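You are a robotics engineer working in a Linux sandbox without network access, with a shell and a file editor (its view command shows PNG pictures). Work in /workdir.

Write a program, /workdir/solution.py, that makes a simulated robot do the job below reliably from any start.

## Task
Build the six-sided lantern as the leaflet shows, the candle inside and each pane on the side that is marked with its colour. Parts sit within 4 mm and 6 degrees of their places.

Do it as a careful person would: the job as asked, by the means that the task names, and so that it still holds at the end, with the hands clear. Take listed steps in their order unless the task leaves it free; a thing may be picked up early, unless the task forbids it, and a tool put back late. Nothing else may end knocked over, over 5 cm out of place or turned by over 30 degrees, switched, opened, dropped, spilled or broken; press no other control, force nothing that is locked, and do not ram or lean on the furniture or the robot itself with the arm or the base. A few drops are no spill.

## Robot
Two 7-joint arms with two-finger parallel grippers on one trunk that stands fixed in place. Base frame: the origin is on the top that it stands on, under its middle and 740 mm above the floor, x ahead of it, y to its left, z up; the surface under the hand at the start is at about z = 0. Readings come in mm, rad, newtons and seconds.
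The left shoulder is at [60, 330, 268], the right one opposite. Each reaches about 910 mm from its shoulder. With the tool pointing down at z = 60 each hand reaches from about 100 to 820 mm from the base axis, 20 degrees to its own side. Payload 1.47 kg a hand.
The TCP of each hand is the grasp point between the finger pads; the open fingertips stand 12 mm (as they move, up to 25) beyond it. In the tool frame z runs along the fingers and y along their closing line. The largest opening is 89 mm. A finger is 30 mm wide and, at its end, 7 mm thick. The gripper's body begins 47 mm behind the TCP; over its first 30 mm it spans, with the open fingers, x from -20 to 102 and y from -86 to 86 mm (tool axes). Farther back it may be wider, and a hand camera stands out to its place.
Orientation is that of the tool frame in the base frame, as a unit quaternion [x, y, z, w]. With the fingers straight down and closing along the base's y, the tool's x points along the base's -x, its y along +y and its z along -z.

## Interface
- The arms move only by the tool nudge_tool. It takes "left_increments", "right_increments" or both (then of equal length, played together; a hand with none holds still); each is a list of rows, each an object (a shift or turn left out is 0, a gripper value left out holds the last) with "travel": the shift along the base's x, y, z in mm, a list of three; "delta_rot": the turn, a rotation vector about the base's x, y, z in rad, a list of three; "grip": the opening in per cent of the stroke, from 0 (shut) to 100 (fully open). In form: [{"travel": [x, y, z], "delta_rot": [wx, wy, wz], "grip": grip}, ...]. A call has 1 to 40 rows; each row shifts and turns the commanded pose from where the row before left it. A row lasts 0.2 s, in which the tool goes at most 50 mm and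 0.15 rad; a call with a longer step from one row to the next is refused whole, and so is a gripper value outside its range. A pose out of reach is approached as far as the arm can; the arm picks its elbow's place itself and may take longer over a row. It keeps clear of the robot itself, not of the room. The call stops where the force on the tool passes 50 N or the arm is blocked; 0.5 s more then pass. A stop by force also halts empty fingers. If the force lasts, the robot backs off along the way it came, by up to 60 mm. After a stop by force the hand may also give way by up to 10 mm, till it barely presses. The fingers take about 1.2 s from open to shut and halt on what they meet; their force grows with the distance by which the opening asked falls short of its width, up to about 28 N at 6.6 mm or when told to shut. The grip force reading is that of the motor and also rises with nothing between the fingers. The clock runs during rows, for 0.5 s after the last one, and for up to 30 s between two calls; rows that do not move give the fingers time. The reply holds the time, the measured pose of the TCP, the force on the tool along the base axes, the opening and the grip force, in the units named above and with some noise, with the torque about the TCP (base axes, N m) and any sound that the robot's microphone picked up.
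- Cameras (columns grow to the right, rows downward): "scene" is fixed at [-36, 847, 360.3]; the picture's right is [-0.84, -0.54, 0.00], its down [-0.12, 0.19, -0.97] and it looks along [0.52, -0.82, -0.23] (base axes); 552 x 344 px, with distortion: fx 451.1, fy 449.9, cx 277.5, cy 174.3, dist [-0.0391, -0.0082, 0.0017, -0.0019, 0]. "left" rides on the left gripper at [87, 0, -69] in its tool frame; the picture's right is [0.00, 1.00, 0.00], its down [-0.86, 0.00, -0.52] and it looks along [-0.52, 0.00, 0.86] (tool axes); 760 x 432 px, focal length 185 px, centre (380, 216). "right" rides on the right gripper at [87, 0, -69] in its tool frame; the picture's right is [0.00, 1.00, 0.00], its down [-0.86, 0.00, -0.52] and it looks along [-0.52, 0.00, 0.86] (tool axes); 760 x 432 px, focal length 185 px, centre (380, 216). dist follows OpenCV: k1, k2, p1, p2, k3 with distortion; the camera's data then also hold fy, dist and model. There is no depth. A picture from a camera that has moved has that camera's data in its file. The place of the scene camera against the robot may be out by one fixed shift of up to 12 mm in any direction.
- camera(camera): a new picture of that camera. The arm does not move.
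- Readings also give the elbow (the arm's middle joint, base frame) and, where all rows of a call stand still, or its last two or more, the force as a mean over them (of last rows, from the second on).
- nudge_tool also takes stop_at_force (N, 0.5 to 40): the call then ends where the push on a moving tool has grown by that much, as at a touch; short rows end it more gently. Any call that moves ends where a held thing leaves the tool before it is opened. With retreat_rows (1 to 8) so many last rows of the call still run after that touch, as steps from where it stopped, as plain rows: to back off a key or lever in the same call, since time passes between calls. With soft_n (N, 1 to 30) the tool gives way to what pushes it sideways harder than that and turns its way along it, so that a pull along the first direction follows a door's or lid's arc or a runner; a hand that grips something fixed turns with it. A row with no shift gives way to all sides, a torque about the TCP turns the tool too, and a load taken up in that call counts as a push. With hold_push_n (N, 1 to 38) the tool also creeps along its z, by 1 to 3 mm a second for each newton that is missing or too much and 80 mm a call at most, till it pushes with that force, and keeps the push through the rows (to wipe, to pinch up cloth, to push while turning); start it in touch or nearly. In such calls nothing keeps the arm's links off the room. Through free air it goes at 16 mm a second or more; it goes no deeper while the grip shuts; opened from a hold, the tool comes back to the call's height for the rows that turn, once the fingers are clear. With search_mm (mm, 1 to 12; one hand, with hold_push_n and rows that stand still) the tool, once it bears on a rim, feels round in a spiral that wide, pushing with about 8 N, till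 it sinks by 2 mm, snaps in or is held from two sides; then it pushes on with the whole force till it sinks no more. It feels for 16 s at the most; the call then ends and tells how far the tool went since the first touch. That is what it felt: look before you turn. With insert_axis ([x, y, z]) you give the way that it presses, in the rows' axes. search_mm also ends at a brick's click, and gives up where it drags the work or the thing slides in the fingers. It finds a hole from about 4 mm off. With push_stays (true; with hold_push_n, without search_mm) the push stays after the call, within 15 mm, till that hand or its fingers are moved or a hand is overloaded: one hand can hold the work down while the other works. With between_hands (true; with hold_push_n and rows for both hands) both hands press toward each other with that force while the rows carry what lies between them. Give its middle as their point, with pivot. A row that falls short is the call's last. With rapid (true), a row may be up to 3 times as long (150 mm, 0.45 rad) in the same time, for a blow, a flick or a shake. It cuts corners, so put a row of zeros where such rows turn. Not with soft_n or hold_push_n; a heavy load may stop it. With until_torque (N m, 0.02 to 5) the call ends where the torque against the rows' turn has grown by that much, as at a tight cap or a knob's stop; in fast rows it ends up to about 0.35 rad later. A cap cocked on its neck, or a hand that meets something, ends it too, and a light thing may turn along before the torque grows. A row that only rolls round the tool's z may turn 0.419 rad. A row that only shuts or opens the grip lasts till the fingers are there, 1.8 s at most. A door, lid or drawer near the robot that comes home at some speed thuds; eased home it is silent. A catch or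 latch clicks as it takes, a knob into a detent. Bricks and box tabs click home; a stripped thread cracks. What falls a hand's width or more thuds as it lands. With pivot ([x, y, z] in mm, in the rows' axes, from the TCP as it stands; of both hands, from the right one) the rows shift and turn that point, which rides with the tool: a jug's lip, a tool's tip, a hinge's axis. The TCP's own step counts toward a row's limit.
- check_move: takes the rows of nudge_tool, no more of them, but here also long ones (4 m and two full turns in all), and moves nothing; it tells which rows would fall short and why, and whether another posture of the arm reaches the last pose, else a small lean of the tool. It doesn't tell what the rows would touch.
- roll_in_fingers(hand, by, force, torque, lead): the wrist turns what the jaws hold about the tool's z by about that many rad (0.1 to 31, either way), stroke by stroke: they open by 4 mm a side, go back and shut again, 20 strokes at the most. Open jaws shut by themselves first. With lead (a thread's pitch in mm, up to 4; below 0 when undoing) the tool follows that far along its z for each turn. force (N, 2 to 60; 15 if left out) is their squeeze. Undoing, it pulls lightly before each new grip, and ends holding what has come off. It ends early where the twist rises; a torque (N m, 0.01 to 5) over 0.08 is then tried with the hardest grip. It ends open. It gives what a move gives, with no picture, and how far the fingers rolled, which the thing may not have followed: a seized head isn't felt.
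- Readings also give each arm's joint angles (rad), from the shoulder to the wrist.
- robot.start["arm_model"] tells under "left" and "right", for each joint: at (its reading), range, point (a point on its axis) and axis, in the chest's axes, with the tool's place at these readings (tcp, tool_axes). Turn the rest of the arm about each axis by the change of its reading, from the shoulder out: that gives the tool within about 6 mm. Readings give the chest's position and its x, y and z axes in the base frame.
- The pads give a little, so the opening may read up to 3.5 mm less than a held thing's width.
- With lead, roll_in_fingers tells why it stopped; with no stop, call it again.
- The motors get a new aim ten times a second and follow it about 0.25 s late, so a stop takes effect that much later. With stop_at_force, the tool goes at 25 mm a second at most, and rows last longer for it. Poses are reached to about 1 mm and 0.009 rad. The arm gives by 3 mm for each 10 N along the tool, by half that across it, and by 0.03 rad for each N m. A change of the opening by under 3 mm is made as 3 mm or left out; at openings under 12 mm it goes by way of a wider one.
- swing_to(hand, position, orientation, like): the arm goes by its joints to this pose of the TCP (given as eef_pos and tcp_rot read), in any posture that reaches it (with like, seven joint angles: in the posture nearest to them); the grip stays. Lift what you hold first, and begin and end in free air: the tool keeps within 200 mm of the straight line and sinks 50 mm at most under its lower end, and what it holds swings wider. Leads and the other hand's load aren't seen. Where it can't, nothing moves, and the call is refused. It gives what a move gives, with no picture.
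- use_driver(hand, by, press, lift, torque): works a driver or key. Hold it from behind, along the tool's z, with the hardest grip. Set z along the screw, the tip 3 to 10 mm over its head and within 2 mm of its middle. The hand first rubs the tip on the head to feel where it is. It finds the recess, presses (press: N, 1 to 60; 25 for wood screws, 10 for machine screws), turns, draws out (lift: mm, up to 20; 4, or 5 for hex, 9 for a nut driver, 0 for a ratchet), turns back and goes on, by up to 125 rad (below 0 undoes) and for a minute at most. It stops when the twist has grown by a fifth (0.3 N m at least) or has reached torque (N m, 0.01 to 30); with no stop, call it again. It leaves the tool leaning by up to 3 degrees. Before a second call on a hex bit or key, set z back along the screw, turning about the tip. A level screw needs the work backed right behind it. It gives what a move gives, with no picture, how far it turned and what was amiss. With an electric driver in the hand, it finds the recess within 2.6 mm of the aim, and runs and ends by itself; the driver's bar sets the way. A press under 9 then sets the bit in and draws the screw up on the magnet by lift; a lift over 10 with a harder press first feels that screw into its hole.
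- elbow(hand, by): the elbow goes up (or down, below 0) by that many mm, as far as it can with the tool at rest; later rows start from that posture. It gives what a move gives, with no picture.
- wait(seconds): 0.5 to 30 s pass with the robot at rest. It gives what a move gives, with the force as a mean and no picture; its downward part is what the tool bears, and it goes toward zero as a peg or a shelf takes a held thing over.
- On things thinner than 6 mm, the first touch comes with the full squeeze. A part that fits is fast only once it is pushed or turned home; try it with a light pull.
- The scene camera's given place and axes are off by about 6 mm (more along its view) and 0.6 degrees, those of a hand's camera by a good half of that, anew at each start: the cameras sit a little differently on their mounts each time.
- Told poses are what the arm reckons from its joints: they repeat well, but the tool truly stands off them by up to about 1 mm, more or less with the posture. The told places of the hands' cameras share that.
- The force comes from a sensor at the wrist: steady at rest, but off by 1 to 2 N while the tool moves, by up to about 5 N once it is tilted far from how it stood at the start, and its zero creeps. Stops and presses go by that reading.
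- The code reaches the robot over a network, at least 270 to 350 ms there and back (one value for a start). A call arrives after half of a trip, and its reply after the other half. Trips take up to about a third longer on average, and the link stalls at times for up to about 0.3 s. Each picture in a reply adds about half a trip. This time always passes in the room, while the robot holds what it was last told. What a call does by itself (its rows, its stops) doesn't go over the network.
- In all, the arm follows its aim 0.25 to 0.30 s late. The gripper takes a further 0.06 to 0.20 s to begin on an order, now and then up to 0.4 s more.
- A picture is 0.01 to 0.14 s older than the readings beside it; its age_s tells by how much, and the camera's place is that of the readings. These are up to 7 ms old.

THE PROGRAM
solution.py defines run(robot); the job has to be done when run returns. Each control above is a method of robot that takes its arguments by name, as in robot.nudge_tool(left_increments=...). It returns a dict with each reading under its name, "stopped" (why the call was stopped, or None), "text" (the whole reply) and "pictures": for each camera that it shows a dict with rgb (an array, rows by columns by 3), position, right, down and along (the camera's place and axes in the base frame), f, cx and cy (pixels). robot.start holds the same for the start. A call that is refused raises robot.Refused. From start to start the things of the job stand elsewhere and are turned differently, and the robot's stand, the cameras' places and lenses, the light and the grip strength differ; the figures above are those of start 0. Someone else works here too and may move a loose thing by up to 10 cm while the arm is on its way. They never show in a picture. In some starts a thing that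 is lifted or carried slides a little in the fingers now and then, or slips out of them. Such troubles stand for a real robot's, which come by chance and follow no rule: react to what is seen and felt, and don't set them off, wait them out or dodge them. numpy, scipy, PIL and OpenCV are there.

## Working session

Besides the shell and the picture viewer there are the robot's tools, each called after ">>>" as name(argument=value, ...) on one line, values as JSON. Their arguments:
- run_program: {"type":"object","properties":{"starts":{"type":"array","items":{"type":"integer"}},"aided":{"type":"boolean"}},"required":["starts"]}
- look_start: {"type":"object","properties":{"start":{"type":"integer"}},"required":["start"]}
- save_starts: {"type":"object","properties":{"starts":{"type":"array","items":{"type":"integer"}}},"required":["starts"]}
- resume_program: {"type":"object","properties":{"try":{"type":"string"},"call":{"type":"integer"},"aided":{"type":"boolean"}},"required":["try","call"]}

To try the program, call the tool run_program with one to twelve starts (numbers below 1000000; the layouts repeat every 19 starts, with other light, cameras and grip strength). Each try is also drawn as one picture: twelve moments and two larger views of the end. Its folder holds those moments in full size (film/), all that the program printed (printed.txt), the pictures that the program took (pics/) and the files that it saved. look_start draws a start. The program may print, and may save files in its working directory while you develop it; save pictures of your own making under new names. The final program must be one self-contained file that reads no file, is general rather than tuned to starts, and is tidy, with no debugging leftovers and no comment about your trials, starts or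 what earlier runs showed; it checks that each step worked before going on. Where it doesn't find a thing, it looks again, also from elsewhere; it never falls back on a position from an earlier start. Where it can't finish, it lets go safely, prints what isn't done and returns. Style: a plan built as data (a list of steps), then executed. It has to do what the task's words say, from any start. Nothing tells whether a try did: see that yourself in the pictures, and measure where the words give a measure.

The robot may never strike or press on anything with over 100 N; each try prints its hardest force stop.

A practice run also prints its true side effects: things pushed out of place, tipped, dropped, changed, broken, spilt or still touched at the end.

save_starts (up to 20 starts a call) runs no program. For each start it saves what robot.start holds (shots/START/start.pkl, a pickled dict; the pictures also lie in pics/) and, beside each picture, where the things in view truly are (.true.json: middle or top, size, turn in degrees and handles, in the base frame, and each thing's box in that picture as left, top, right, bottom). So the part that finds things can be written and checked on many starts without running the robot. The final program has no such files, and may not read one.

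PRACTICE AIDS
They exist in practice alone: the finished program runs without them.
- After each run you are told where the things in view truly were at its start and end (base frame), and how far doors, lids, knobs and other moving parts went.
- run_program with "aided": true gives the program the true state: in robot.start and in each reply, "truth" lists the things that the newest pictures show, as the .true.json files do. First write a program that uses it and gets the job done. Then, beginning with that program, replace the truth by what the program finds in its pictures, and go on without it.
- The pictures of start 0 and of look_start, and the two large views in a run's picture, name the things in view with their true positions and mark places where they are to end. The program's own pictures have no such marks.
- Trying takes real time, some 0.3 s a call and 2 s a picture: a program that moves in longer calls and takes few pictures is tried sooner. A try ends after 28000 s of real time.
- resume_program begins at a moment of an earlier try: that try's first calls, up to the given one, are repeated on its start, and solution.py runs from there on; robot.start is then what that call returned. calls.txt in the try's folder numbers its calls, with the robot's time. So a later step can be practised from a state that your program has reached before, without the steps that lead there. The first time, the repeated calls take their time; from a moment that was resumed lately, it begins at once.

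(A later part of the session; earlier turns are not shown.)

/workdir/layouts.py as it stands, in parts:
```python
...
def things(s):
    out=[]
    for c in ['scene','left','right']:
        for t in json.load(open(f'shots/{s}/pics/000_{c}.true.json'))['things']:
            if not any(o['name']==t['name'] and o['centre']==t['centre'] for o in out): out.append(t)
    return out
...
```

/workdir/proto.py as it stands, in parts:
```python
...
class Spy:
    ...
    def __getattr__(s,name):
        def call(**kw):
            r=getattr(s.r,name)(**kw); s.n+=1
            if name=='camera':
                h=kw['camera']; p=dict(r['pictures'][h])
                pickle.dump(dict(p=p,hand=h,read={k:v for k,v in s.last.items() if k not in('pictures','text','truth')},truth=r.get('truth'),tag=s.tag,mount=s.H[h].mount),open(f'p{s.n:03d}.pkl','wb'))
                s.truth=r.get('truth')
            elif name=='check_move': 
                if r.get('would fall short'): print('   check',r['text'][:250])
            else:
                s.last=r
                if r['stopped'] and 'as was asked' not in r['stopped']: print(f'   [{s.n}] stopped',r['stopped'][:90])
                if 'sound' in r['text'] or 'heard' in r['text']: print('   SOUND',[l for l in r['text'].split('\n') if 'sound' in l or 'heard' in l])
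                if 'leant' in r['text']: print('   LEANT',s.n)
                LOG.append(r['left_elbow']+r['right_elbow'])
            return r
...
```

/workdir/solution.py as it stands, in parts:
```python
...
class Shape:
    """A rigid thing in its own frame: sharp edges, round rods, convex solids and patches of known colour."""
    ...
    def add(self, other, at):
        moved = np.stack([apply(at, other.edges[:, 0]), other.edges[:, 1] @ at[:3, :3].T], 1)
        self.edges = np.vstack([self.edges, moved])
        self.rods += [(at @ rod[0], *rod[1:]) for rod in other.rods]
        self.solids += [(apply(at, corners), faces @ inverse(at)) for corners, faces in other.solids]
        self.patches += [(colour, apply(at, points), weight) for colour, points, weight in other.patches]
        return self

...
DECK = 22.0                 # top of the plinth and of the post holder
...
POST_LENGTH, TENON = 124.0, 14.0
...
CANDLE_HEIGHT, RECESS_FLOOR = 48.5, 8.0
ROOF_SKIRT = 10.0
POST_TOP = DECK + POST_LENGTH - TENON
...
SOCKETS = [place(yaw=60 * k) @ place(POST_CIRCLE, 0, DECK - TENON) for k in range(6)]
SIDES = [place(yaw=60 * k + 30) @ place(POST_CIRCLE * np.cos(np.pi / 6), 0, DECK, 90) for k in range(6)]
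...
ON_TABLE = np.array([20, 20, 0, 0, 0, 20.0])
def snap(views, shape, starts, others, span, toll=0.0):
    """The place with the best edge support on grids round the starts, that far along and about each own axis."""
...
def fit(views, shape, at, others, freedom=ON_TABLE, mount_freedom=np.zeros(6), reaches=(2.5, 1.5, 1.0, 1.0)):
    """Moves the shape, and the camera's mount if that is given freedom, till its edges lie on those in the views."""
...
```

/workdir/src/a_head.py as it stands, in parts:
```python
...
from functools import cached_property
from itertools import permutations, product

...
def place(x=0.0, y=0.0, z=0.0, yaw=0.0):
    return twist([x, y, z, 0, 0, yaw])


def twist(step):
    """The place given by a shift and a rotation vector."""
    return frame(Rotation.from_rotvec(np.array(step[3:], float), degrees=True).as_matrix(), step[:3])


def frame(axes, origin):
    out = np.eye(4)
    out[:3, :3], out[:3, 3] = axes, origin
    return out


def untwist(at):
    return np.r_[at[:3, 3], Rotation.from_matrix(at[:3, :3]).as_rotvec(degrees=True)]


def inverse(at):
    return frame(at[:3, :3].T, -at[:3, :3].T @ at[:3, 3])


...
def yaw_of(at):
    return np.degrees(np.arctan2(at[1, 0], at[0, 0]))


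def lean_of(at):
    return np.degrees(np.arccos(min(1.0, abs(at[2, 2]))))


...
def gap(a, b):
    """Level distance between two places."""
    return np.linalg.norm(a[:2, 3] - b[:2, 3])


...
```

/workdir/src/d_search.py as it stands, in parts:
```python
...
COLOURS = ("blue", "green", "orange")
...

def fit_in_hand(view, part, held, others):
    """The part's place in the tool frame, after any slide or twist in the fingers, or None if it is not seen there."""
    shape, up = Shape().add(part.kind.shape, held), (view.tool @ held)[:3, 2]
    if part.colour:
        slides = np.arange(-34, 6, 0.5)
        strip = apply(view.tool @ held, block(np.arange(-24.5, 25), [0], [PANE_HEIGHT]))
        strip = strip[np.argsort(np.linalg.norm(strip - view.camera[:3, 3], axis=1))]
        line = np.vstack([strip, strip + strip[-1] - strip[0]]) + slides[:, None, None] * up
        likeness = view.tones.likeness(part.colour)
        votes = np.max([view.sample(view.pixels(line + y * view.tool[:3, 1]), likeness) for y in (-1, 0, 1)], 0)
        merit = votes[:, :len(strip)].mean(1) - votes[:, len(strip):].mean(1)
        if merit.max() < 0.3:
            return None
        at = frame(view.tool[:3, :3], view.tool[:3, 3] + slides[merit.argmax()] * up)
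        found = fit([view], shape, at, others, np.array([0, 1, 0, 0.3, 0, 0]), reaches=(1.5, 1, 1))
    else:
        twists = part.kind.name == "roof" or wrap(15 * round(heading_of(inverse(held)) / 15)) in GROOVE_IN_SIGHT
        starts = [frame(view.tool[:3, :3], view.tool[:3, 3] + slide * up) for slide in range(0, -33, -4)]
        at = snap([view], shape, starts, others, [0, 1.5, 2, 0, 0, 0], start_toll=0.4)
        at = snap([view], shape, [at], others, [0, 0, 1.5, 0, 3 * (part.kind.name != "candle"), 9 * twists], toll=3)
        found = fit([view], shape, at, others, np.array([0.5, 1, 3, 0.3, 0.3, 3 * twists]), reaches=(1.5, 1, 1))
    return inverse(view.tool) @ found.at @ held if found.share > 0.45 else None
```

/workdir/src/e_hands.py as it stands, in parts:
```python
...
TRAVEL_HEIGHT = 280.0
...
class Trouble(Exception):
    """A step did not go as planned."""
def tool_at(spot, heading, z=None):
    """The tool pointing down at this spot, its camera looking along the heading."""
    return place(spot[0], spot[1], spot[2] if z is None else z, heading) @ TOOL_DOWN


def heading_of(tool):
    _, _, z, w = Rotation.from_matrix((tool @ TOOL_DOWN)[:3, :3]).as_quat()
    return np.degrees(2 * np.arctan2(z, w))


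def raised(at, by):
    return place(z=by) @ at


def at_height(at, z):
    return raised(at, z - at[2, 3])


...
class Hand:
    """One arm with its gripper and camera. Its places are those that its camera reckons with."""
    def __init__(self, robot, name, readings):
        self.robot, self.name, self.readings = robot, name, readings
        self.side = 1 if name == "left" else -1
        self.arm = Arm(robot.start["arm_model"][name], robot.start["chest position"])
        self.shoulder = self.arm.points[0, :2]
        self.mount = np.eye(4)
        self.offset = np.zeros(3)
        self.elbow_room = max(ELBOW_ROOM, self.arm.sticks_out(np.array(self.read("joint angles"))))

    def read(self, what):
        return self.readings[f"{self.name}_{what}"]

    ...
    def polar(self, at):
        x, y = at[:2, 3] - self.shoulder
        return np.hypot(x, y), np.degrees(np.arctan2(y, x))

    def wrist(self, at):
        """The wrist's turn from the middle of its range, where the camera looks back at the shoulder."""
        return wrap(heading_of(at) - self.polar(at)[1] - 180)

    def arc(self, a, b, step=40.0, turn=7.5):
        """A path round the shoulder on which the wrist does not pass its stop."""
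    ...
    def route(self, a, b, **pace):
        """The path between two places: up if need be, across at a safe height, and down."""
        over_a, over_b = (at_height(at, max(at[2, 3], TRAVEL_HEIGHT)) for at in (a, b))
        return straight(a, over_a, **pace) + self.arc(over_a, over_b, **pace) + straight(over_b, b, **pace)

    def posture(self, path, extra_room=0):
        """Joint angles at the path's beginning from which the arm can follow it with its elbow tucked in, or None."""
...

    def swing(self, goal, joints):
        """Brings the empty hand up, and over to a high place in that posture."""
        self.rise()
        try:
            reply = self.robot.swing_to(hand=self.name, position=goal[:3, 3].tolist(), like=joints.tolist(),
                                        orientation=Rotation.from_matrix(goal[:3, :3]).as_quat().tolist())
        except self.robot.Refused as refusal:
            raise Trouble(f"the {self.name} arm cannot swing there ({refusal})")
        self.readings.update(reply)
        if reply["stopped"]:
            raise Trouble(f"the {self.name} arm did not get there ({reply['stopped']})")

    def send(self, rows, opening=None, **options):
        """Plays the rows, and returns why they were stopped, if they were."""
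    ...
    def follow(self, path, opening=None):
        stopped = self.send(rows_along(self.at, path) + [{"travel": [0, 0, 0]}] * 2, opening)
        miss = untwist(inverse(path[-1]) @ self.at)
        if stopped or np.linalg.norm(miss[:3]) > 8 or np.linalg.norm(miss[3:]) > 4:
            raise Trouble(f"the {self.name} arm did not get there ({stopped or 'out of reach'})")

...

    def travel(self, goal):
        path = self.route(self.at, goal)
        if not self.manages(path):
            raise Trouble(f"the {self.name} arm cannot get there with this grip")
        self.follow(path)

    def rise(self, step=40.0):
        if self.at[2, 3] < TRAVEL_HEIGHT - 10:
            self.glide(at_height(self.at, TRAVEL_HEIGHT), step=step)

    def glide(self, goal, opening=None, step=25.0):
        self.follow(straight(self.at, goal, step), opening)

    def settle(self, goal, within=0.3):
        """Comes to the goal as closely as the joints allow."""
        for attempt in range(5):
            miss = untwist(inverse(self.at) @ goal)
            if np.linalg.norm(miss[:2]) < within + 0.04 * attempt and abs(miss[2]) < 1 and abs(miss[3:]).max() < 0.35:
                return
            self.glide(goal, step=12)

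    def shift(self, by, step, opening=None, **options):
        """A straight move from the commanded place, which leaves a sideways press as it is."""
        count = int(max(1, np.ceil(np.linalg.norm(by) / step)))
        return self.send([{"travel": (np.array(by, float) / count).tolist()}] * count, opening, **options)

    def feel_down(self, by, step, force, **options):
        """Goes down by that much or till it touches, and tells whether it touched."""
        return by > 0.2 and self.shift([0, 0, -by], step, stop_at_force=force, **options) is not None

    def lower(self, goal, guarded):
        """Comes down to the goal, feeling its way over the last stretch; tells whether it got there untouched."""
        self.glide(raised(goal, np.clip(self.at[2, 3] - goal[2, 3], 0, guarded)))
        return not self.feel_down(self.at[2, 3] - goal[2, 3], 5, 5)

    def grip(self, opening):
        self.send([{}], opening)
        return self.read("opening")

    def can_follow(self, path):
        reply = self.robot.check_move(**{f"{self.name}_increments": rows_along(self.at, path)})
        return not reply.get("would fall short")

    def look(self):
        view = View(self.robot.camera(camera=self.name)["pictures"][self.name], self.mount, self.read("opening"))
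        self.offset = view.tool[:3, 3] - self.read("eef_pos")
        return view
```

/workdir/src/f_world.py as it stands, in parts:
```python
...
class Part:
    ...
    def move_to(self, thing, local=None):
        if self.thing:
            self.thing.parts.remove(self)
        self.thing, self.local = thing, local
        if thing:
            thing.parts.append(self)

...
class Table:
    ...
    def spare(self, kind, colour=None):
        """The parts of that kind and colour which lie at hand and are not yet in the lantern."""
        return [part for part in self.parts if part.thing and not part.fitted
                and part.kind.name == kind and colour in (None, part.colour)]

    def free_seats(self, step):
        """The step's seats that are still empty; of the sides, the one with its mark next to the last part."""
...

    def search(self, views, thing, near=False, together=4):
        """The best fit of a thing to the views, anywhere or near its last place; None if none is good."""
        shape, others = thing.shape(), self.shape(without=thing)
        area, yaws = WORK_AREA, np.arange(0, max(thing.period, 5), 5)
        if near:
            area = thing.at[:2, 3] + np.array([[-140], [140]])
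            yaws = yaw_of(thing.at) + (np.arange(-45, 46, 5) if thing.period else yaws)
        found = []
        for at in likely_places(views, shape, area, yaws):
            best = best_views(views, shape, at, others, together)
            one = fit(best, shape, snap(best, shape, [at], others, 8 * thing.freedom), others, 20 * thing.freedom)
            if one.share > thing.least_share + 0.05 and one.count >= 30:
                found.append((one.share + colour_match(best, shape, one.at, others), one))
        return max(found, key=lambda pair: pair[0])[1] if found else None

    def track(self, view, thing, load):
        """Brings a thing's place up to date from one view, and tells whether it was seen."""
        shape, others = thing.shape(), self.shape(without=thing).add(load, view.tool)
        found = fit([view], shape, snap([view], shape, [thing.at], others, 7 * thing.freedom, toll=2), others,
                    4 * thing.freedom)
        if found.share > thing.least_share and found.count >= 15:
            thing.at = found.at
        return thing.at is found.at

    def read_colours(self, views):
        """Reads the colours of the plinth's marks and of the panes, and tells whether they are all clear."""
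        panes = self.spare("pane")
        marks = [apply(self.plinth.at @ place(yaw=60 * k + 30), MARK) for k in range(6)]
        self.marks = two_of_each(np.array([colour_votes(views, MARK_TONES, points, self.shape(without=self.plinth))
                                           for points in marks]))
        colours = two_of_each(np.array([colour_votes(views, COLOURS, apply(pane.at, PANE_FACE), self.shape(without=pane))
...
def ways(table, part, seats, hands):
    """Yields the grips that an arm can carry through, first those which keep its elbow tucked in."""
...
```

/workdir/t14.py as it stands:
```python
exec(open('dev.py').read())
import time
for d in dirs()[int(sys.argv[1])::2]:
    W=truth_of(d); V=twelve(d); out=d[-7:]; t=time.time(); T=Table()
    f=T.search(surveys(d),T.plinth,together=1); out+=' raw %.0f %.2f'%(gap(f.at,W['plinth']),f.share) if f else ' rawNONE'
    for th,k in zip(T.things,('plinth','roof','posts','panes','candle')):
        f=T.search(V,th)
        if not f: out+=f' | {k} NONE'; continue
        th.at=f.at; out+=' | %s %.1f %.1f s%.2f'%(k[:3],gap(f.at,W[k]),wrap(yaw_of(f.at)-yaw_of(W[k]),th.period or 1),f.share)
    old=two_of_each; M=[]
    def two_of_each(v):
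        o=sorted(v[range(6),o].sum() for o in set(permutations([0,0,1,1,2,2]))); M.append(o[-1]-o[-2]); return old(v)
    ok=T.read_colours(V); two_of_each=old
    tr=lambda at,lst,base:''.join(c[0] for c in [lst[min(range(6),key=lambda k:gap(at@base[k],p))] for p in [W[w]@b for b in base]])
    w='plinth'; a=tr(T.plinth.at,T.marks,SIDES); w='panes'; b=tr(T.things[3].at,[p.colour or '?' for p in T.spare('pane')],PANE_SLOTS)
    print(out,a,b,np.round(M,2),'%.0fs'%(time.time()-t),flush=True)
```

```bash
cd /workdir; sed -i 's/near=False, together=4/near=False, together=2/' src/f_world.py; (python3 t14.py 0 > o1.txt &) ; python3 t14.py 1 > o2.txt; sleep 8; cat o1.txt o2.txt | cut -c1-150
```

```text
_start1 raw 3 0.89 | pli 0.6 0.2 s0.83 | roo 2.2 0.8 s0.94 | pos 1.6 -0.3 s0.83 | pan 0.6 -0.2 s0.89 | can 0.5 -0.0 s0.91 ogbogb oggbbo [1.33 1.28] 8s
_start3 raw 5 0.88 | pli 1.1 -0.0 s0.93 | roo 1.4 0.1 s0.97 | pos 0.6 -0.3 s0.94 | pan 2.0 0.4 s0.94 | can 1.9 0.0 s0.90 ogbogb oggbbo [1.07 1.21] 9s
_start5 raw 6 0.91 | pli 1.4 -0.1 s0.94 | roo 1.4 -0.3 s0.89 | pos 1.3 -0.1 s0.89 | pan 1.6 -0.5 s0.70 | can 0.9 0.0 s0.59 ogbogb oggbbo [1.32 1.35] 8
_start7 raw 6 0.85 | pli 2.1 0.4 s0.88 | roo 1.8 0.5 s0.94 | pos 3.3 0.4 s0.93 | pan 1.1 0.6 s0.92 | can 2.8 0.0 s0.84 ogbogb oggbbo [1.44 1.32] 9s
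start10 raw 4 0.84 | pli 1.4 -0.4 s0.87 | roo 3.6 -0.7 s0.80 | pos 3.4 -1.0 s0.93 | pan 2.5 -0.8 s0.92 | can 2.7 0.0 s0.84 ogbogb oggbbo [1.4  1.14] 8
start12 raw 4 0.90 | pli 1.0 0.7 s0.93 | roo 1.8 -0.1 s0.93 | pos 1.6 0.5 s0.89 | pan 3.2 0.4 s0.87 | can 2.0 0.0 s0.78 ogbogb oggbbo [1.48 1.  ] 8s
start14 raw 1 0.94 | pli 1.0 0.3 s0.87 | roo 0.8 0.3 s0.97 | pos 1.0 -0.1 s0.88 | pan 1.2 -0.5 s0.87 | can 1.5 0.0 s0.89 ogbogb oggbbo [1.32 1.2 ] 8s
start16 raw 4 0.91 | pli 1.0 0.2 s0.95 | roo 0.8 0.1 s0.93 | pos 0.8 0.4 s0.88 | pan 2.2 -0.2 s0.87 | can 0.9 0.0 s0.82 ogbogb oggbbo [1.32 1.12] 8s
_start2 raw 4 0.93 | pli 1.2 -0.4 s0.93 | roo 0.5 0.2 s0.99 | pos 1.3 -0.4 s0.89 | pan 1.6 0.3 s0.93 | can 0.7 0.0 s0.92 ogbogb oggbbo [1.49 1.16] 8s
_start4 raw 5 0.91 | pli 0.5 0.4 s0.96 | roo 0.5 -0.3 s0.79 | pos 0.4 0.0 s0.83 | pan 0.9 -0.2 s0.83 | can 0.9 0.0 s0.90 ogbogb oggbbo [1.08 0.85] 9s
_start6 raw 7 0.93 | pli 1.7 -0.1 s0.94 | roo 1.7 -0.4 s0.99 | pos 2.3 0.5 s0.90 | pan 1.5 -0.1 s0.85 | can 2.8 0.0 s0.84 ogbogb oggbbo [1.08 0.56] 8s
_start9 raw 2 0.94 | pli 1.7 -0.0 s0.74 | roo 0.8 -0.4 s0.96 | pos 0.7 0.3 s0.75 | pan 2.4 -0.3 s0.95 | can 2.9 0.0 s0.72 ogbogb oggbbo [1.3  1.04] 9s
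start11 raw 5 0.95 | pli 1.2 0.1 s0.91 | roo 0.7 -0.4 s1.00 | pos 2.5 0.6 s0.82 | pan 0.5 0.1 s0.96 | can 1.3 0.0 s0.98 ogbogb oggbbo [1.28 1.17] 8s
start13 raw 4 0.91 | pli 1.6 -0.1 s0.92 | roo 1.8 -0.1 s0.99 | pos 2.2 0.1 s0.71 | pan 1.2 -0.2 s0.86 | can 3.3 0.0 s0.86 ogbogb oggbbo [1.38 1.32] 8s
start15 raw 6 0.87 | pli 0.5 0.1 s0.84 | roo 1.3 -0.0 s0.93 | pos 1.1 0.2 s0.84 | pan 1.3 0.0 s0.91 | can 0.6 0.0 s0.80 ogbogb oggbbo [1.13 1.39] 8s
start17 raw 5 0.91 | pli 0.8 -0.1 s0.92 | roo 2.5 -0.1 s0.96 | pos 0.5 -0.1 s0.91 | pan 2.3 0.3 s0.89 | can 1.7 -0.0 s0.84 ogbogb oggbbo [1.26 0.94] 8
```

```bash
cd /workdir; python3 - <<'E'
p='src/e_hands.py'; s=open(p).read()
s=s.replace('''        self.offset = np.zeros(3)
''','''        self.offset = np.zeros(3)
        self.part = self.as_taken = self.held = None        # the part in the fingers, and its place in the tool frame
''')
s=s.replace('''    def swing(self, goal, joints):
        """Brings the empty hand up, and over to a high place in that posture."""
        self.rise()
''','''    def swing(self, goal, joints=None):
        """Brings the empty hand up, and over to a high place in that posture or in a comfortable one."""
        for extra_room in (0, 300):
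            joints = self.posture([goal], extra_room) if joints is None else joints
        if joints is None:
            raise Trouble(f"the {self.name} arm does not reach there")
        self.rise()
''')
s=s.replace('''    def travel(self, goal):
        path = self.route(self.at, goal)
''','''    def travel(self, goal):
        path = self.arc(self.at, goal, 25) if gap(self.at, goal) < 25 else self.route(self.at, goal)
''')
s=s.replace('''    def grip(self, opening):
        self.send([{}], opening)
        return self.read("opening")
''','''    def push_home(self, goal, depth):
        """Pushes the part down into a seat that deep, yielding sideways at its mouth; returns how far it stays short."""
        def short():
            return self.at[2, 3] - goal[2, 3]
        if not (self.feel_down(short() - max(depth - 20, -6), 1.5, 10, soft_n=1) or self.feel_down(short() - 8, 4, 8)):
            self.feel_down(short() + 6, 1.5, 8)
        return short()

    def grip(self, opening):
        self.send([{}], opening)

    def holds(self, kind):
        return -max(3.5, 0) * (kind.width > 6) - 1.5 < self.read("opening") - kind.width < 3 and self.read("gripper_force") > 5
''')
open(p,'w').write(s)
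p='src/f_world.py'; s=open(p).read()
s=s.replace('''        if found.share > thing.least_share and found.count >= 15:
            thing.at = found.at
        return thing.at is found.at
''','''        if found.share > thing.least_share and found.count >= 15:
            thing.at = found.at
        return thing.at is found.at or not shape.solids

    def locate(self, views, part, guesses):
        """The best fit of a single part to the views, near one of these places."""
        shape, others = part.kind.shape, self.shape(without=part)
        at = snap(views, shape, guesses, others, [0, 0, 2, 0, 0, 0], start_toll=0.2)
        return fit(views, shape, at, others, np.array([1, 1, 3, 2, 2, 2 * (part.kind.name != "candle")]))
''')
open(p,'w').write(s)
E
cat > src/g_job.py <<'E'


# ---------------------------------------------------------------- the job

# The leaflet's steps: which part goes in, its possible places on the plinth, and how far it sinks in there.
Step = namedtuple("Step", "kind colour seats depth")
PLAN = [Step("candle", None, [place(z=RECESS_FLOOR)], DECK - RECESS_FLOOR),
        *[Step("post", None, SOCKETS, TENON)] * 6,
        *[Step("pane", colour, SIDES, POST_TOP - DECK) for colour in 2 * COLOURS],
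        Step("roof", None, [place(z=POST_TOP - ROOF_SKIRT)], ROOF_SKIRT)]
ATTEMPTS = 5

# Where the hands go to look over the table: x, y, z and heading. The further rounds serve if something is missing.
LOOK_OUTS = [[(460, -260, 330, 190), (450, 180, 330, 180), (420, 450, 330, 200), (450, -50, 330, 180)],
             [(300, -200, 300, 150), (330, 300, 300, 240), (480, 330, 300, 120), (330, 60, 300, 200)],
             [(450, -150, 300, 260), (450, 80, 300, 100), (300, 450, 300, 150), (280, -50, 300, 230)]]
CALIBRATION_LOOKS = [(100, 280), (100, 170), (0, 170), (-100, 170)]         # the wrist's turn and the height
MOUNT_FREEDOM = np.array([3, 3, 3, 0.6, 0.6, 0.6])


class Builder:
    def __init__(self, robot):
        readings = dict(robot.start)
        self.hands = Hand(robot, "left", readings), Hand(robot, "right", readings)
        self.table = Table()

    def bring(self, hand, path, joints=None):
        """Swings an empty hand to the beginning of a path, with the other hand out of that path's way."""
        other = self.hands[hand is self.hands[0]]
        aside = np.clip(260 + max(other.side * at[1, 3] for at in path), 0, 460)
        if other.side * other.at[1, 3] < aside - 15:
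            other.swing(tool_at([430, other.side * max(aside, 330), 330], 180))
        hand.swing(path[0], joints)

    def look_over(self, look_outs):
        """Views from these places, each with the hand that took it."""
        views = []
        for x, y, z, heading in look_outs:
            hand = self.hands[y < 0]
            self.bring(hand, [tool_at([x, y, z], heading)])
            views.append((hand, hand.look()))
        return views

    def survey(self):
        """Finds the kit, calibrates both cameras on the plinth, and reads the colours."""
        table, seen, calibrated = self.table, [], False
        for look_outs in LOOK_OUTS:
            seen += self.look_over(look_outs)
            if not calibrated:
                found = table.search([view for _, view in seen], table.plinth, together=1)
                if not found:
                    continue
                table.plinth.at, calibrated = found.at, True
                seen += [(hand, view) for hand in self.hands[::-1] for view in self.calibrate(hand)]
                for hand, view in seen:
                    view.mount = hand.mount
            views = [view for _, view in seen]
            for thing in table.things:
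                if thing.at is None:
                    found = table.search(views, thing)
                    thing.at = found and found.at
            if all(thing.at is not None for thing in table.things) and table.read_colours(views):
                return
        missing = [thing.name for thing in table.things if thing.at is None]
        raise Trouble(f"not found: {', '.join(missing)}" if missing else "the colours cannot be told apart")

    def calibrate(self, hand):
        """Works out how the hand's camera sits on its mount from views round the plinth, and returns these."""
        plinth = self.table.plinth

        def stand_point(wrist, z):
            heading = hand.polar(plinth.at)[1] + 180 - hand.side * wrist
            return tool_at(plinth.at[:3, 3] + 30 * place(yaw=heading)[:3, 0], heading, z)

        for _ in range(3):
            self.bring(hand, [stand_point(*look) for look in CALIBRATION_LOOKS])
            views, places = [], []
            for look in CALIBRATION_LOOKS:
                if views:
                    hand.follow(hand.arc(hand.at, stand_point(*look)))
                views.append(hand.look())
                if not self.table.track(views[-1], plinth, Shape()):
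                    found = self.table.search(views[-1:], plinth, near=True)
                    plinth.at = found.at if found else plinth.at
                places.append(plinth.at)
            mean = plinth.at @ twist(np.mean([untwist(inverse(plinth.at) @ at) for at in places], 0))
            found = fit(views, plinth.body, mean, Shape(), ON_TABLE, MOUNT_FREEDOM, (6, 4, 2.5, 1.5, 1, 1))
            if found.share > 0.7:
                hand.mount, plinth.at = views[0].mount, found.at
                return views
        raise Trouble(f"the {hand.name} camera gives no clear view of the plinth")

    def watch(self, hand, thing=None):
        """Takes a look, which brings the held part's place and the thing's up to date; tells whether that was seen."""
        view, load = hand.look(), Shape()
        if hand.part:
            if not hand.holds(hand.part.kind):
                raise Trouble("it slipped out of the fingers")
            held = fit_in_hand(view, hand.part, hand.as_taken, self.table.shape())
            hand.held = hand.held if held is None else held
            load.add(hand.part.kind.shape, hand.held)
        return not thing or self.table.track(view, thing, load)

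    def find_again(self, hand, thing):
        """Looks for a thing that is no longer where it was, from above and from both sides."""
        hand.rise()
        above, views = hand.at, []
        for aside in (0, 110, -110):
            try:
                hand.travel(place(y=hand.side * aside) @ above)
            except Trouble:
                continue
            views.append(hand.look())
            found = self.table.search(views, thing, near=True)
            if found:
                thing.at = found.at
                return
        raise Trouble(f"the {thing.name} is out of sight")

    def choose(self, step):
        """Picks a part, a seat and a grip for the step, and brings the hand over that part."""
        seats = self.table.free_seats(step)
        parts = self.table.spare(step.kind, step.colour)
        for part in sorted(parts, key=lambda part: (part.failures, min(hand.polar(part.at)[0] for hand in self.hands))):
            for way in islice(ways(self.table, part, seats, self.hands), 6):
                try:
                    self.bring(way.hand, way.path, way.joints)
                except Trouble:
                    continue
                if way.hand.can_follow(way.path):
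                    return way
        raise Trouble("no arm can carry it" if parts else "it cannot be found")

    def take(self, way):
        hand, part, kind, planned = way.hand, way.part, way.part.kind, way.part.at
        for height in (max(200 - (planned @ way.grip)[2, 3], 75), 50):
            hand.glide(raised(part.at @ way.grip, height), kind.opening)
            if not self.watch(hand, part.thing):
                self.find_again(hand, part.thing)
                raise Trouble("it had to be looked for")
        goal = part.at @ way.grip
        hand.settle(raised(goal, 45), within=1.0)
        if not hand.lower(goal, 45):
            raise Trouble("the fingers met something on their way down")
        hand.settle(goal)
        hand.grip(0)
        if not hand.holds(kind):
            raise Trouble("the fingers did not close on it")
        miss = (inverse(hand.at) @ goal)[:3, 3]
        hand.part, hand.as_taken = part, place(miss[0], 0, miss[2]) @ inverse(way.grip)
        hand.held = hand.as_taken
        part.move_to(None)
        stopped = hand.shift([0, 0, 25], 5)
        if stopped:
            raise Trouble(stopped)
        hand.rise(step=15)

    def offer(self, hand, seat, along, across, turn):
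        """One try to push the held part into its seat, a little off the place that is seen; tells if it went in."""
        hides_seat = hand.part.kind.name == "roof"

        def goal():
            at = seat.thing.at @ seat.local @ place(yaw=turn) @ inverse(hand.held)
            return frame(np.eye(3), place(yaw=heading_of(at))[:3, :2] @ [along, across]) @ at

        def stand_point():
            radius, azimuth = hand.polar(goal())
            about_shoulder = place(*hand.shoulder, yaw=hand.side * np.degrees(120 * hides_seat / radius))
            return at_height(about_shoulder @ inverse(place(*hand.shoulder)) @ goal(), TRAVEL_HEIGHT)

        hand.travel(stand_point())
        if not self.watch(hand, seat.thing):
            self.find_again(hand, seat.thing)
            return False
        hand.travel(at_height(goal(), TRAVEL_HEIGHT))
        hand.lower(raised(goal(), seat.depth + 10), 25)
        if not self.watch(hand, None if hides_seat else seat.thing):
            return False
        hand.settle(raised(goal(), seat.depth + (8 if hand.part.colour else 3)))
        short = hand.push_home(goal(), seat.depth)
        if seat.depth / 3 < short < seat.depth - 5:
            short = hand.push_home(goal(), seat.depth)
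        if short < seat.depth / 3 or not seat.depth:
            return True
        hand.shift([0, 0, seat.depth + 10 - min(short, seat.depth)], 4)
        return False

    def put(self, hand, seat):
        """Puts the held part into a seat and lets go of it."""
        part = hand.part
        tries = [part.kind.tries[0]] + part.kind.tries
        if not any(self.offer(hand, seat, *offset) for offset in tries):
            raise Trouble("it does not go into its place")
        hand.grip(part.kind.opening)
        hand.part = None
        part.move_to(seat.thing, seat.local)
        hand.shift([0, 0, 60], 10)

    def confirm(self, hand, part):
        """Looks at a part that has been let go of, and tells whether it sits in its place."""
        for turn in (60, 0):
            at = hand.at
            hand.travel(tool_at(at[:3, 3], heading_of(at) - np.sign(hand.wrist(at)) * turn))
            view = hand.look()
            self.table.track(view, part.thing, Shape())
            found = self.table.locate([view], part, [raised(part.at, z) for z in range(0, 30, 4)])
            break
        return True

    def recover(self, hand, part):
        """After a mishap: puts back what is still in the fingers, or finds out where it has gone."""
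        if hand.part and hand.holds(part.kind):
            hand.rise(step=10)
            self.put(hand, part.home)
            return
        hand.part = None
        hand.grip(part.kind.opening)
        hand.rise(step=15)
        if not part.thing:
            views = []
            above = tool_at(hand.at[:3, 3], hand.polar(hand.at)[1] + 180)
            for turn in (-100, 0, 100):
                hand.travel(tool_at(above[:3, 3], heading_of(above) + turn))
                views.append(hand.look())
            found = self.table.locate(views, part, [raised(part.home.thing.at @ part.home.local, z) for z in range(0, 16, 4)])
            if found.share > 0.5:
                part.move_to(part.home.thing, inverse(part.home.thing.at) @ found.at)

    def carry_out(self, step):
        for _ in range(ATTEMPTS):
            way = self.choose(step)
            try:
                self.take(way)
                self.put(way.hand, way.seat)
                way.part.fitted = self.confirm(way.hand, way.part)
                if way.part.fitted:
                    return
            except Trouble as trouble:
                print(f"{name_of(step)}: {trouble}")
                self.recover(way.hand, way.part)
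            way.part.failures += 1
        raise Trouble("it failed too often")

    def stand_clear(self):
        """Sets down what is still held, and takes both hands up and aside."""
        for hand in self.hands:
            try:
                if hand.part:
                    hand.feel_down(hand.at[2, 3], 4, 4)
                    hand.grip(hand.part.kind.opening)
                hand.glide(at_height(hand.at, 330), step=15)
                hand.travel(tool_at([430, hand.side * 300, 330], 180))
            except Trouble as trouble:
                print(trouble)


def name_of(step):
    return f"{step.colour} {step.kind}" if step.colour else step.kind


def run(robot):
    builder, to_do = Builder(robot), list(PLAN)
    try:
        builder.survey()
        while to_do:
            builder.carry_out(to_do[0])
            to_do.pop(0)
    except (Trouble, robot.Refused) as trouble:
        print(f"Stopped: {trouble}.")
    builder.stand_clear()
    print(f"Not done: {', '.join(map(name_of, to_do))}." if to_do else "The lantern is built.")
E
sed -i 's/from itertools import permutations, product/from itertools import islice, permutations, product/' src/a_head.py
cat > spy.py <<'E'


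# ======== development wrapper
import pickle,builtins,time,inspect,traceback
def log(*a):
    with open('log.txt','a') as f: builtins.print(*a,file=f)
def print(*a): log('PRINT',SPY.n,*a); builtins.print(f'[{SPY.n}]',*(str(x)[:170] for x in a))
def ps(at): return 'None' if at is None else '%.1f %.1f %.1f y%.1f l%.1f'%(*at[:3,3],yaw_of(at),lean_of(at))
def callers(): return '<'.join(f.function for f in inspect.stack(0)[2:9] if f.function not in('call','w','look','<genexpr>','<listcomp>','run','run0','carry_out','send','<module>'))
class Spy:
    def __init__(s,robot): s.r=robot; s.start=robot.start; s.Refused=robot.Refused; s.n=0; s.last=robot.start; s.truth=None; s.B=None
    def __getattr__(s,name):
        def call(**kw):
            r=getattr(s.r,name)(**kw); s.n+=1
            if name=='camera':
                hn=kw['camera']; h=s.B.hands[hn=='right']; T=s.B.table; s.truth=r.get('truth')
                state=dict(things=[t.at for t in T.things],parts=[(p.kind.name,p.colour,p.thing and T.things.index(p.thing),p.local,p.fitted) for p in T.parts],marks=T.marks,part=h.part and T.parts.index(h.part),as_taken=h.as_taken,held=h.held)
                pickle.dump(dict(p=dict(r['pictures'][hn]),hand=hn,read={k:v for k,v in s.last.items() if k not in('pictures','text','truth')},truth=r.get('truth'),tag=callers(),mount=h.mount,state=state),open(f'p{s.n:03d}.pkl','wb'))
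            elif name=='check_move':
                if r.get('would fall short'): log('   check',r['text'][:250])
            else:
                s.last=r
                if r['stopped'] and 'as was asked' not in r['stopped']: print('stopped',callers(),r['stopped'][:110])
                if 'sound' in r['text'] or 'heard' in r['text']: print('SOUND',[l for l in r['text'].split('\n') if 'sound' in l or 'heard' in l])
                if 'leant' in r['text']: print('LEANT',callers())
            return r
        return call
def spy(owner,name,text):
    f=getattr(owner,name) if owner else globals()[name]
    def w(*a,**k):
        r=f(*a,**k); t=text(r,*a,**k)
        if t: log(f'[{SPY.n} {SPY.last["time_s"]:.0f}s]',t)
        return r
    setattr(owner,name,w) if owner else globals().__setitem__(name,w)
LASTFIT=[None]
spy(None,'fit',lambda r,*a,**k:LASTFIT.__setitem__(0,r))
spy(Table,'track',lambda r,T,v,th,load:(r or print('LOST',th.name,'%.2f'%LASTFIT[0].share,LASTFIT[0].count,callers())) and f'  track {th.name} {ps(th.at)} s{LASTFIT[0].share:.2f} n{LASTFIT[0].count}')
spy(Table,'search',lambda r,T,v,th,**k:f'search {th.name} {k} {r and ps(r.at)} {r and round(r.share,2)}')
spy(Table,'locate',lambda r,T,v,p,g:f'  locate {p.kind.name} {untwist(inverse(g[0])@r.at).round(1)} s{r.share:.2f} n{r.count} sd {r.spread.round(1)}')
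spy(Builder,'calibrate',lambda r,B,h:f'calib {h.name} {untwist(h.mount).round(2)} s{LASTFIT[0].share:.2f}')
spy(Builder,'choose',lambda r,B,st:f'{name_of(st).upper()} {r.hand.name} turn {heading_of(r.grip):.0f} lean {lean_of(r.grip):.0f} r {r.hand.polar(r.path[0])[0]:.0f} wrist {r.hand.wrist(r.path[0]):.0f} {r.hand.wrist(r.path[-1]):.0f}')
spy(None,'fit_in_hand',lambda r,v,p,h,o:'  in hand '+('None' if r is None else f'{untwist(inverse(h)@r).round(1)} s{LASTFIT[0].share:.2f}'))
spy(Hand,'push_home',lambda r,h,g,d:(r>d/3 and d and print(f'JAM {h.part.kind.name} {r:.1f}')) or f'  short {r:.1f} miss {untwist(inverse(g)@h.at).round(1)}')
run0=run
def run(robot):
    global SPY
    np.set_printoptions(precision=2,suppress=True,linewidth=200)
    SPY=Spy(robot); init=Builder.__init__
    def w(B,r): init(B,r); SPY.B=B
    Builder.__init__=w
    try: run0(SPY)
    finally: Builder.__init__=init
    builtins.print('time',SPY.last['time_s'],'cpu %.0f'%time.process_time())
E
cat > mk.sh <<'E'
#!/bin/bash
cd /workdir; cat src/[a-y]_*.py > solution.py; for f in "$@"; do cat $f >> solution.py; done; python3 -c "import ast;ast.parse(open('solution.py').read())"; wc -l solution.py
E
chmod +x mk.sh; ./mk.sh spy.py; grep -n "gripper_force\|opening" runs/015_start7/log.txt | head -3; grep -h "  grip" runs/01[45]*/log.txt | awk '{print int($2), $3}' | sort -n | awk '{if(!($1 in a)||$2<a[$1])a[$1]=$2; if($2>b[$1])b[$1]=$2} END{for(k in a)print k,a[k],b[k]}'
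```

```text
1289 solution.py
3 19.3 26.0
4 18.2 26.0
17 20.8 28.6
18 23.9 28.6
19 28.1 28.1
20 20.7 28.3
37 21.7 28.1
38 20.7 27.9
```

>>> run_program(starts=[19,20], aided=true)

```text
start 19: the program ran to its end; ended at 787 s after 449 calls; force stops 0; side effects: none; picture: runs/018_start19/film.png
truly, at the start (base frame, mm): lantern plinth middle [448.0, 65.0, 11.0], turned -6.0 degrees; lantern post middle [193.0, 278.0, 70.0], turned -59.0 degrees; lantern post middle [222.0, 231.0, 70.0], turned -59.0 degrees; lantern post middle [250.0, 184.0, 70.0], turned -59.0 degrees; lantern post middle [245.0, 310.0, 70.0], turned -59.0 degrees; lantern post middle [273.0, 262.0, 70.0], turned -59.0 degrees; lantern post middle [302.0, 215.0, 70.0], turned -59.0 degrees; orange pane middle [415.0, -73.0, 62.0], turned -103.0 degrees; green pane middle [469.0, -86.0, 62.0], turned -103.0 degrees; blue pane middle [396.0, -155.0, 62.0], turned -103.0 degrees; orange pane middle [503.0, -180.0, 62.0], turned -103.0 degrees; green pane middle [518.0, -98.0, 62.0], turned -103.0 degrees; blue pane middle [449.0, -168.0, 62.0], turned -103.0 degrees; flameless votive middle [222.0, 70.0, 34.0], turned -107.0 degrees; lantern roof middle [539.0, 352.0, 51.0], turned 161.0 degrees; post holder middle [247.0, 247.0, 11.0], turned -59.0 degrees
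truly, at the end (base frame, mm): lantern plinth middle [448.0, 64.0, 11.0], turned -6.0 degrees; lantern post middle [483.0, 113.0, 70.0], turned -124.0 degrees; lantern post middle [389.0, 70.0, 70.0], turned -6.0 degrees; lantern post middle [473.0, 10.0, 70.0], turned 115.0 degrees; lantern post middle [465.0, 88.0, 31.0], turned -126.0 degrees; lantern post middle [414.0, 15.0, 70.0], turned 54.0 degrees; lantern post middle [436.0, 36.0, 31.0], turned -84.0 degrees; orange pane middle [415.0, -73.0, 62.0], turned -103.0 degrees; green pane middle [469.0, -86.0, 62.0], turned -103.0 degrees; blue pane middle [396.0, -155.0, 62.0], turned -103.0 degrees; orange pane middle [503.0, -180.0, 62.0], turned -103.0 degrees; green pane middle [518.0, -98.0, 62.0], turned -103.0 degrees; blue pane middle [449.0, -168.0, 62.0], turned -103.0 degrees; flameless votive middle [448.0, 65.0, 42.0], turned -111.0 degrees; lantern roof middle [539.0, 352.0, 51.0], turned 161.0 degrees; pane holder middle [457.0, -126.0, 12.0], turned -103.0 degrees
[114] JAM post 12.6
[126] JAM post 12.4
[137] JAM post 11.4
[150] JAM post 13.5
[161] JAM post 12.2
[174] JAM post 10.4
[208] JAM post 12.5
[220] JAM post 11.9
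[233] JAM post 11.8
[246] JAM post 12.5
[259] JAM post 14.6
[269] JAM post 12.0
[312] JAM post 12.5
[324] JAM post 12.3
[335] JAM post 13.2
[348] JAM post 11.3
[357] JAM post 12.4
[366] JAM post 12.3
[375] JAM post 12.7
[442] post: the left arm did not get there (out of reach)
[443] Stopped: the left arm did not get there (out of reach).
[449] Not done: post, blue pane, green pane, orange pane, blue pane, green pane, orange pane, roof.
time 786.5 cpu 16

start 20: the program ran to its end; ended at 1972 s after 1155 calls; force stops 0; side effects: none; picture: runs/018_start20/film.png
truly, at the start (base frame, mm): lantern plinth middle [226.0, 97.0, 11.0], turned 67.0 degrees; lantern post middle [212.0, 414.0, 70.0], turned -92.0 degrees; lantern post middle [210.0, 359.0, 70.0], turned -92.0 degrees; lantern post middle [208.0, 304.0, 70.0], turned -92.0 degrees; lantern post middle [272.0, 411.0, 70.0], turned -92.0 degrees; lantern post middle [270.0, 356.0, 70.0], turned -92.0 degrees; lantern post middle [268.0, 301.0, 70.0], turned -92.0 degrees; orange pane middle [314.0, -153.0, 62.0], turned -62.0 degrees; green pane middle [363.0, -127.0, 62.0], turned -62.0 degrees; blue pane middle [353.0, -227.0, 62.0], turned -62.0 degrees; orange pane middle [450.0, -176.0, 62.0], turned -62.0 degrees; green pane middle [408.0, -103.0, 62.0], turned -62.0 degrees; blue pane middle [402.0, -202.0, 62.0], turned -62.0 degrees; flameless votive middle [359.0, 79.0, 34.0], turned -90.0 degrees; lantern roof middle [427.0, 453.0, 51.0], turned 74.0 degrees; leaflet middle [597.0, -19.0, 133.0], turned -90.0 degrees
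truly, at the end (base frame, mm): lantern plinth middle [226.0, 97.0, 11.0], turned 67.0 degrees; lantern post middle [190.0, 145.0, 70.0], turned -53.0 degrees; lantern post middle [286.0, 104.0, 70.0], turned -172.0 degrees; lantern post middle [250.0, 152.0, 70.0], turned -113.0 degrees; lantern post middle [274.0, 1.0, 9.0], turned 88.0 degrees; lantern post middle [262.0, 49.0, 70.0], turned 127.0 degrees; lantern post middle [167.0, 90.0, 70.0], turned 7.0 degrees; orange pane middle [314.0, -153.0, 62.0], turned -62.0 degrees; green pane middle [358.0, -130.0, 62.0], turned -62.0 degrees; blue pane middle [130.0, 16.0, 2.0], turned 127.0 degrees; orange pane middle [451.0, -177.0, 62.0], turned -62.0 degrees; green pane middle [407.0, -105.0, 62.0], turned -62.0 degrees; blue pane middle [402.0, -202.0, 62.0], turned -62.0 degrees; flameless votive middle [226.0, 96.0, 42.0], turned -128.0 degrees; lantern roof middle [427.0, 453.0, 51.0], turned 74.0 degrees; pane holder middle [381.0, -166.0, 12.0], turned -62.0 degrees
[172] JAM post 12.3
[217] JAM post 15.5
[257] JAM post 12.4
[267] JAM post 12.6
[276] JAM post 5.5
[277] JAM post 5.4
[316] JAM pane 111.5
[329] JAM pane 115.4
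[371] JAM pane 109.9
[380] JAM pane 110.3
[390] JAM pane 110.4
[403] JAM pane 110.2
[415] JAM pane 110.6
[428] JAM pane 110.5
[439] JAM pane 110.1
[448] JAM pane 109.8
[457] JAM pane 110.6
[470] JAM pane 110.7
[483] JAM pane 110.2
[496] JAM pane 110.0
[497] green pane: it does not go into its place
[531] JAM pane 110.8
[542] JAM pane 110.6
[553] JAM pane 110.6
[564] JAM pane 109.8
[577] JAM pane 109.5
[587] JAM pane 110.9
[597] JAM pane 110.4
[606] JAM pane 109.8
[617] JAM pane 110.3
[626] JAM pane 109.8
[637] JAM pane 110.4
[646] JAM pane 110.4
[647] green pane: it does not go into its place
[687] JAM pane 110.5
[696] JAM pane 110.3
[709] JAM pane 110.8
[722] JAM pane 109.7
[735] JAM pane 110.5
[744] JAM pane 110.6
[754] JAM pane 110.8
[764] JAM pane 110.6
[777] JAM pane 110.1
[786] JAM pane 110.6
[796] JAM pane 110.2
[805] JAM pane 109.9
[806] green pane: it does not go into its place
[844] JAM pane 110.7
[855] JAM pane 110.9
[865] JAM pane 111.0
[876] JAM pane 110.6
[886] JAM pane 110.4
[899] JAM pane 110.3
[912] JAM pane 110.7
[925] JAM pane 110.7
[938] JAM pane 110.4
[951] JAM pane 110.7
[964] JAM pane 110.4
[977] JAM pane 110.2
[978] green pane: it does not go into its place
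[1019] JAM pane 110.4
[1031] JAM pane 109.1
[1041] JAM pane 110.5
[1050] JAM pane 109.8
[1061] JAM pane 110.7
[1070] JAM pane 110.5
[1079] JAM pane 109.6
[1092] JAM pane 109.8
[1102] JAM pane 110.5
[1112] JAM pane 109.8
[1123] JAM pane 109.9
[1135] JAM pane 110.6
[1136] green pane: it does not go into its place
[1151] Stopped: it failed too often.
[1155] Not done: green pane, orange pane, blue pane, green pane, orange pane, roof.
time 1972.0 cpu 33
```

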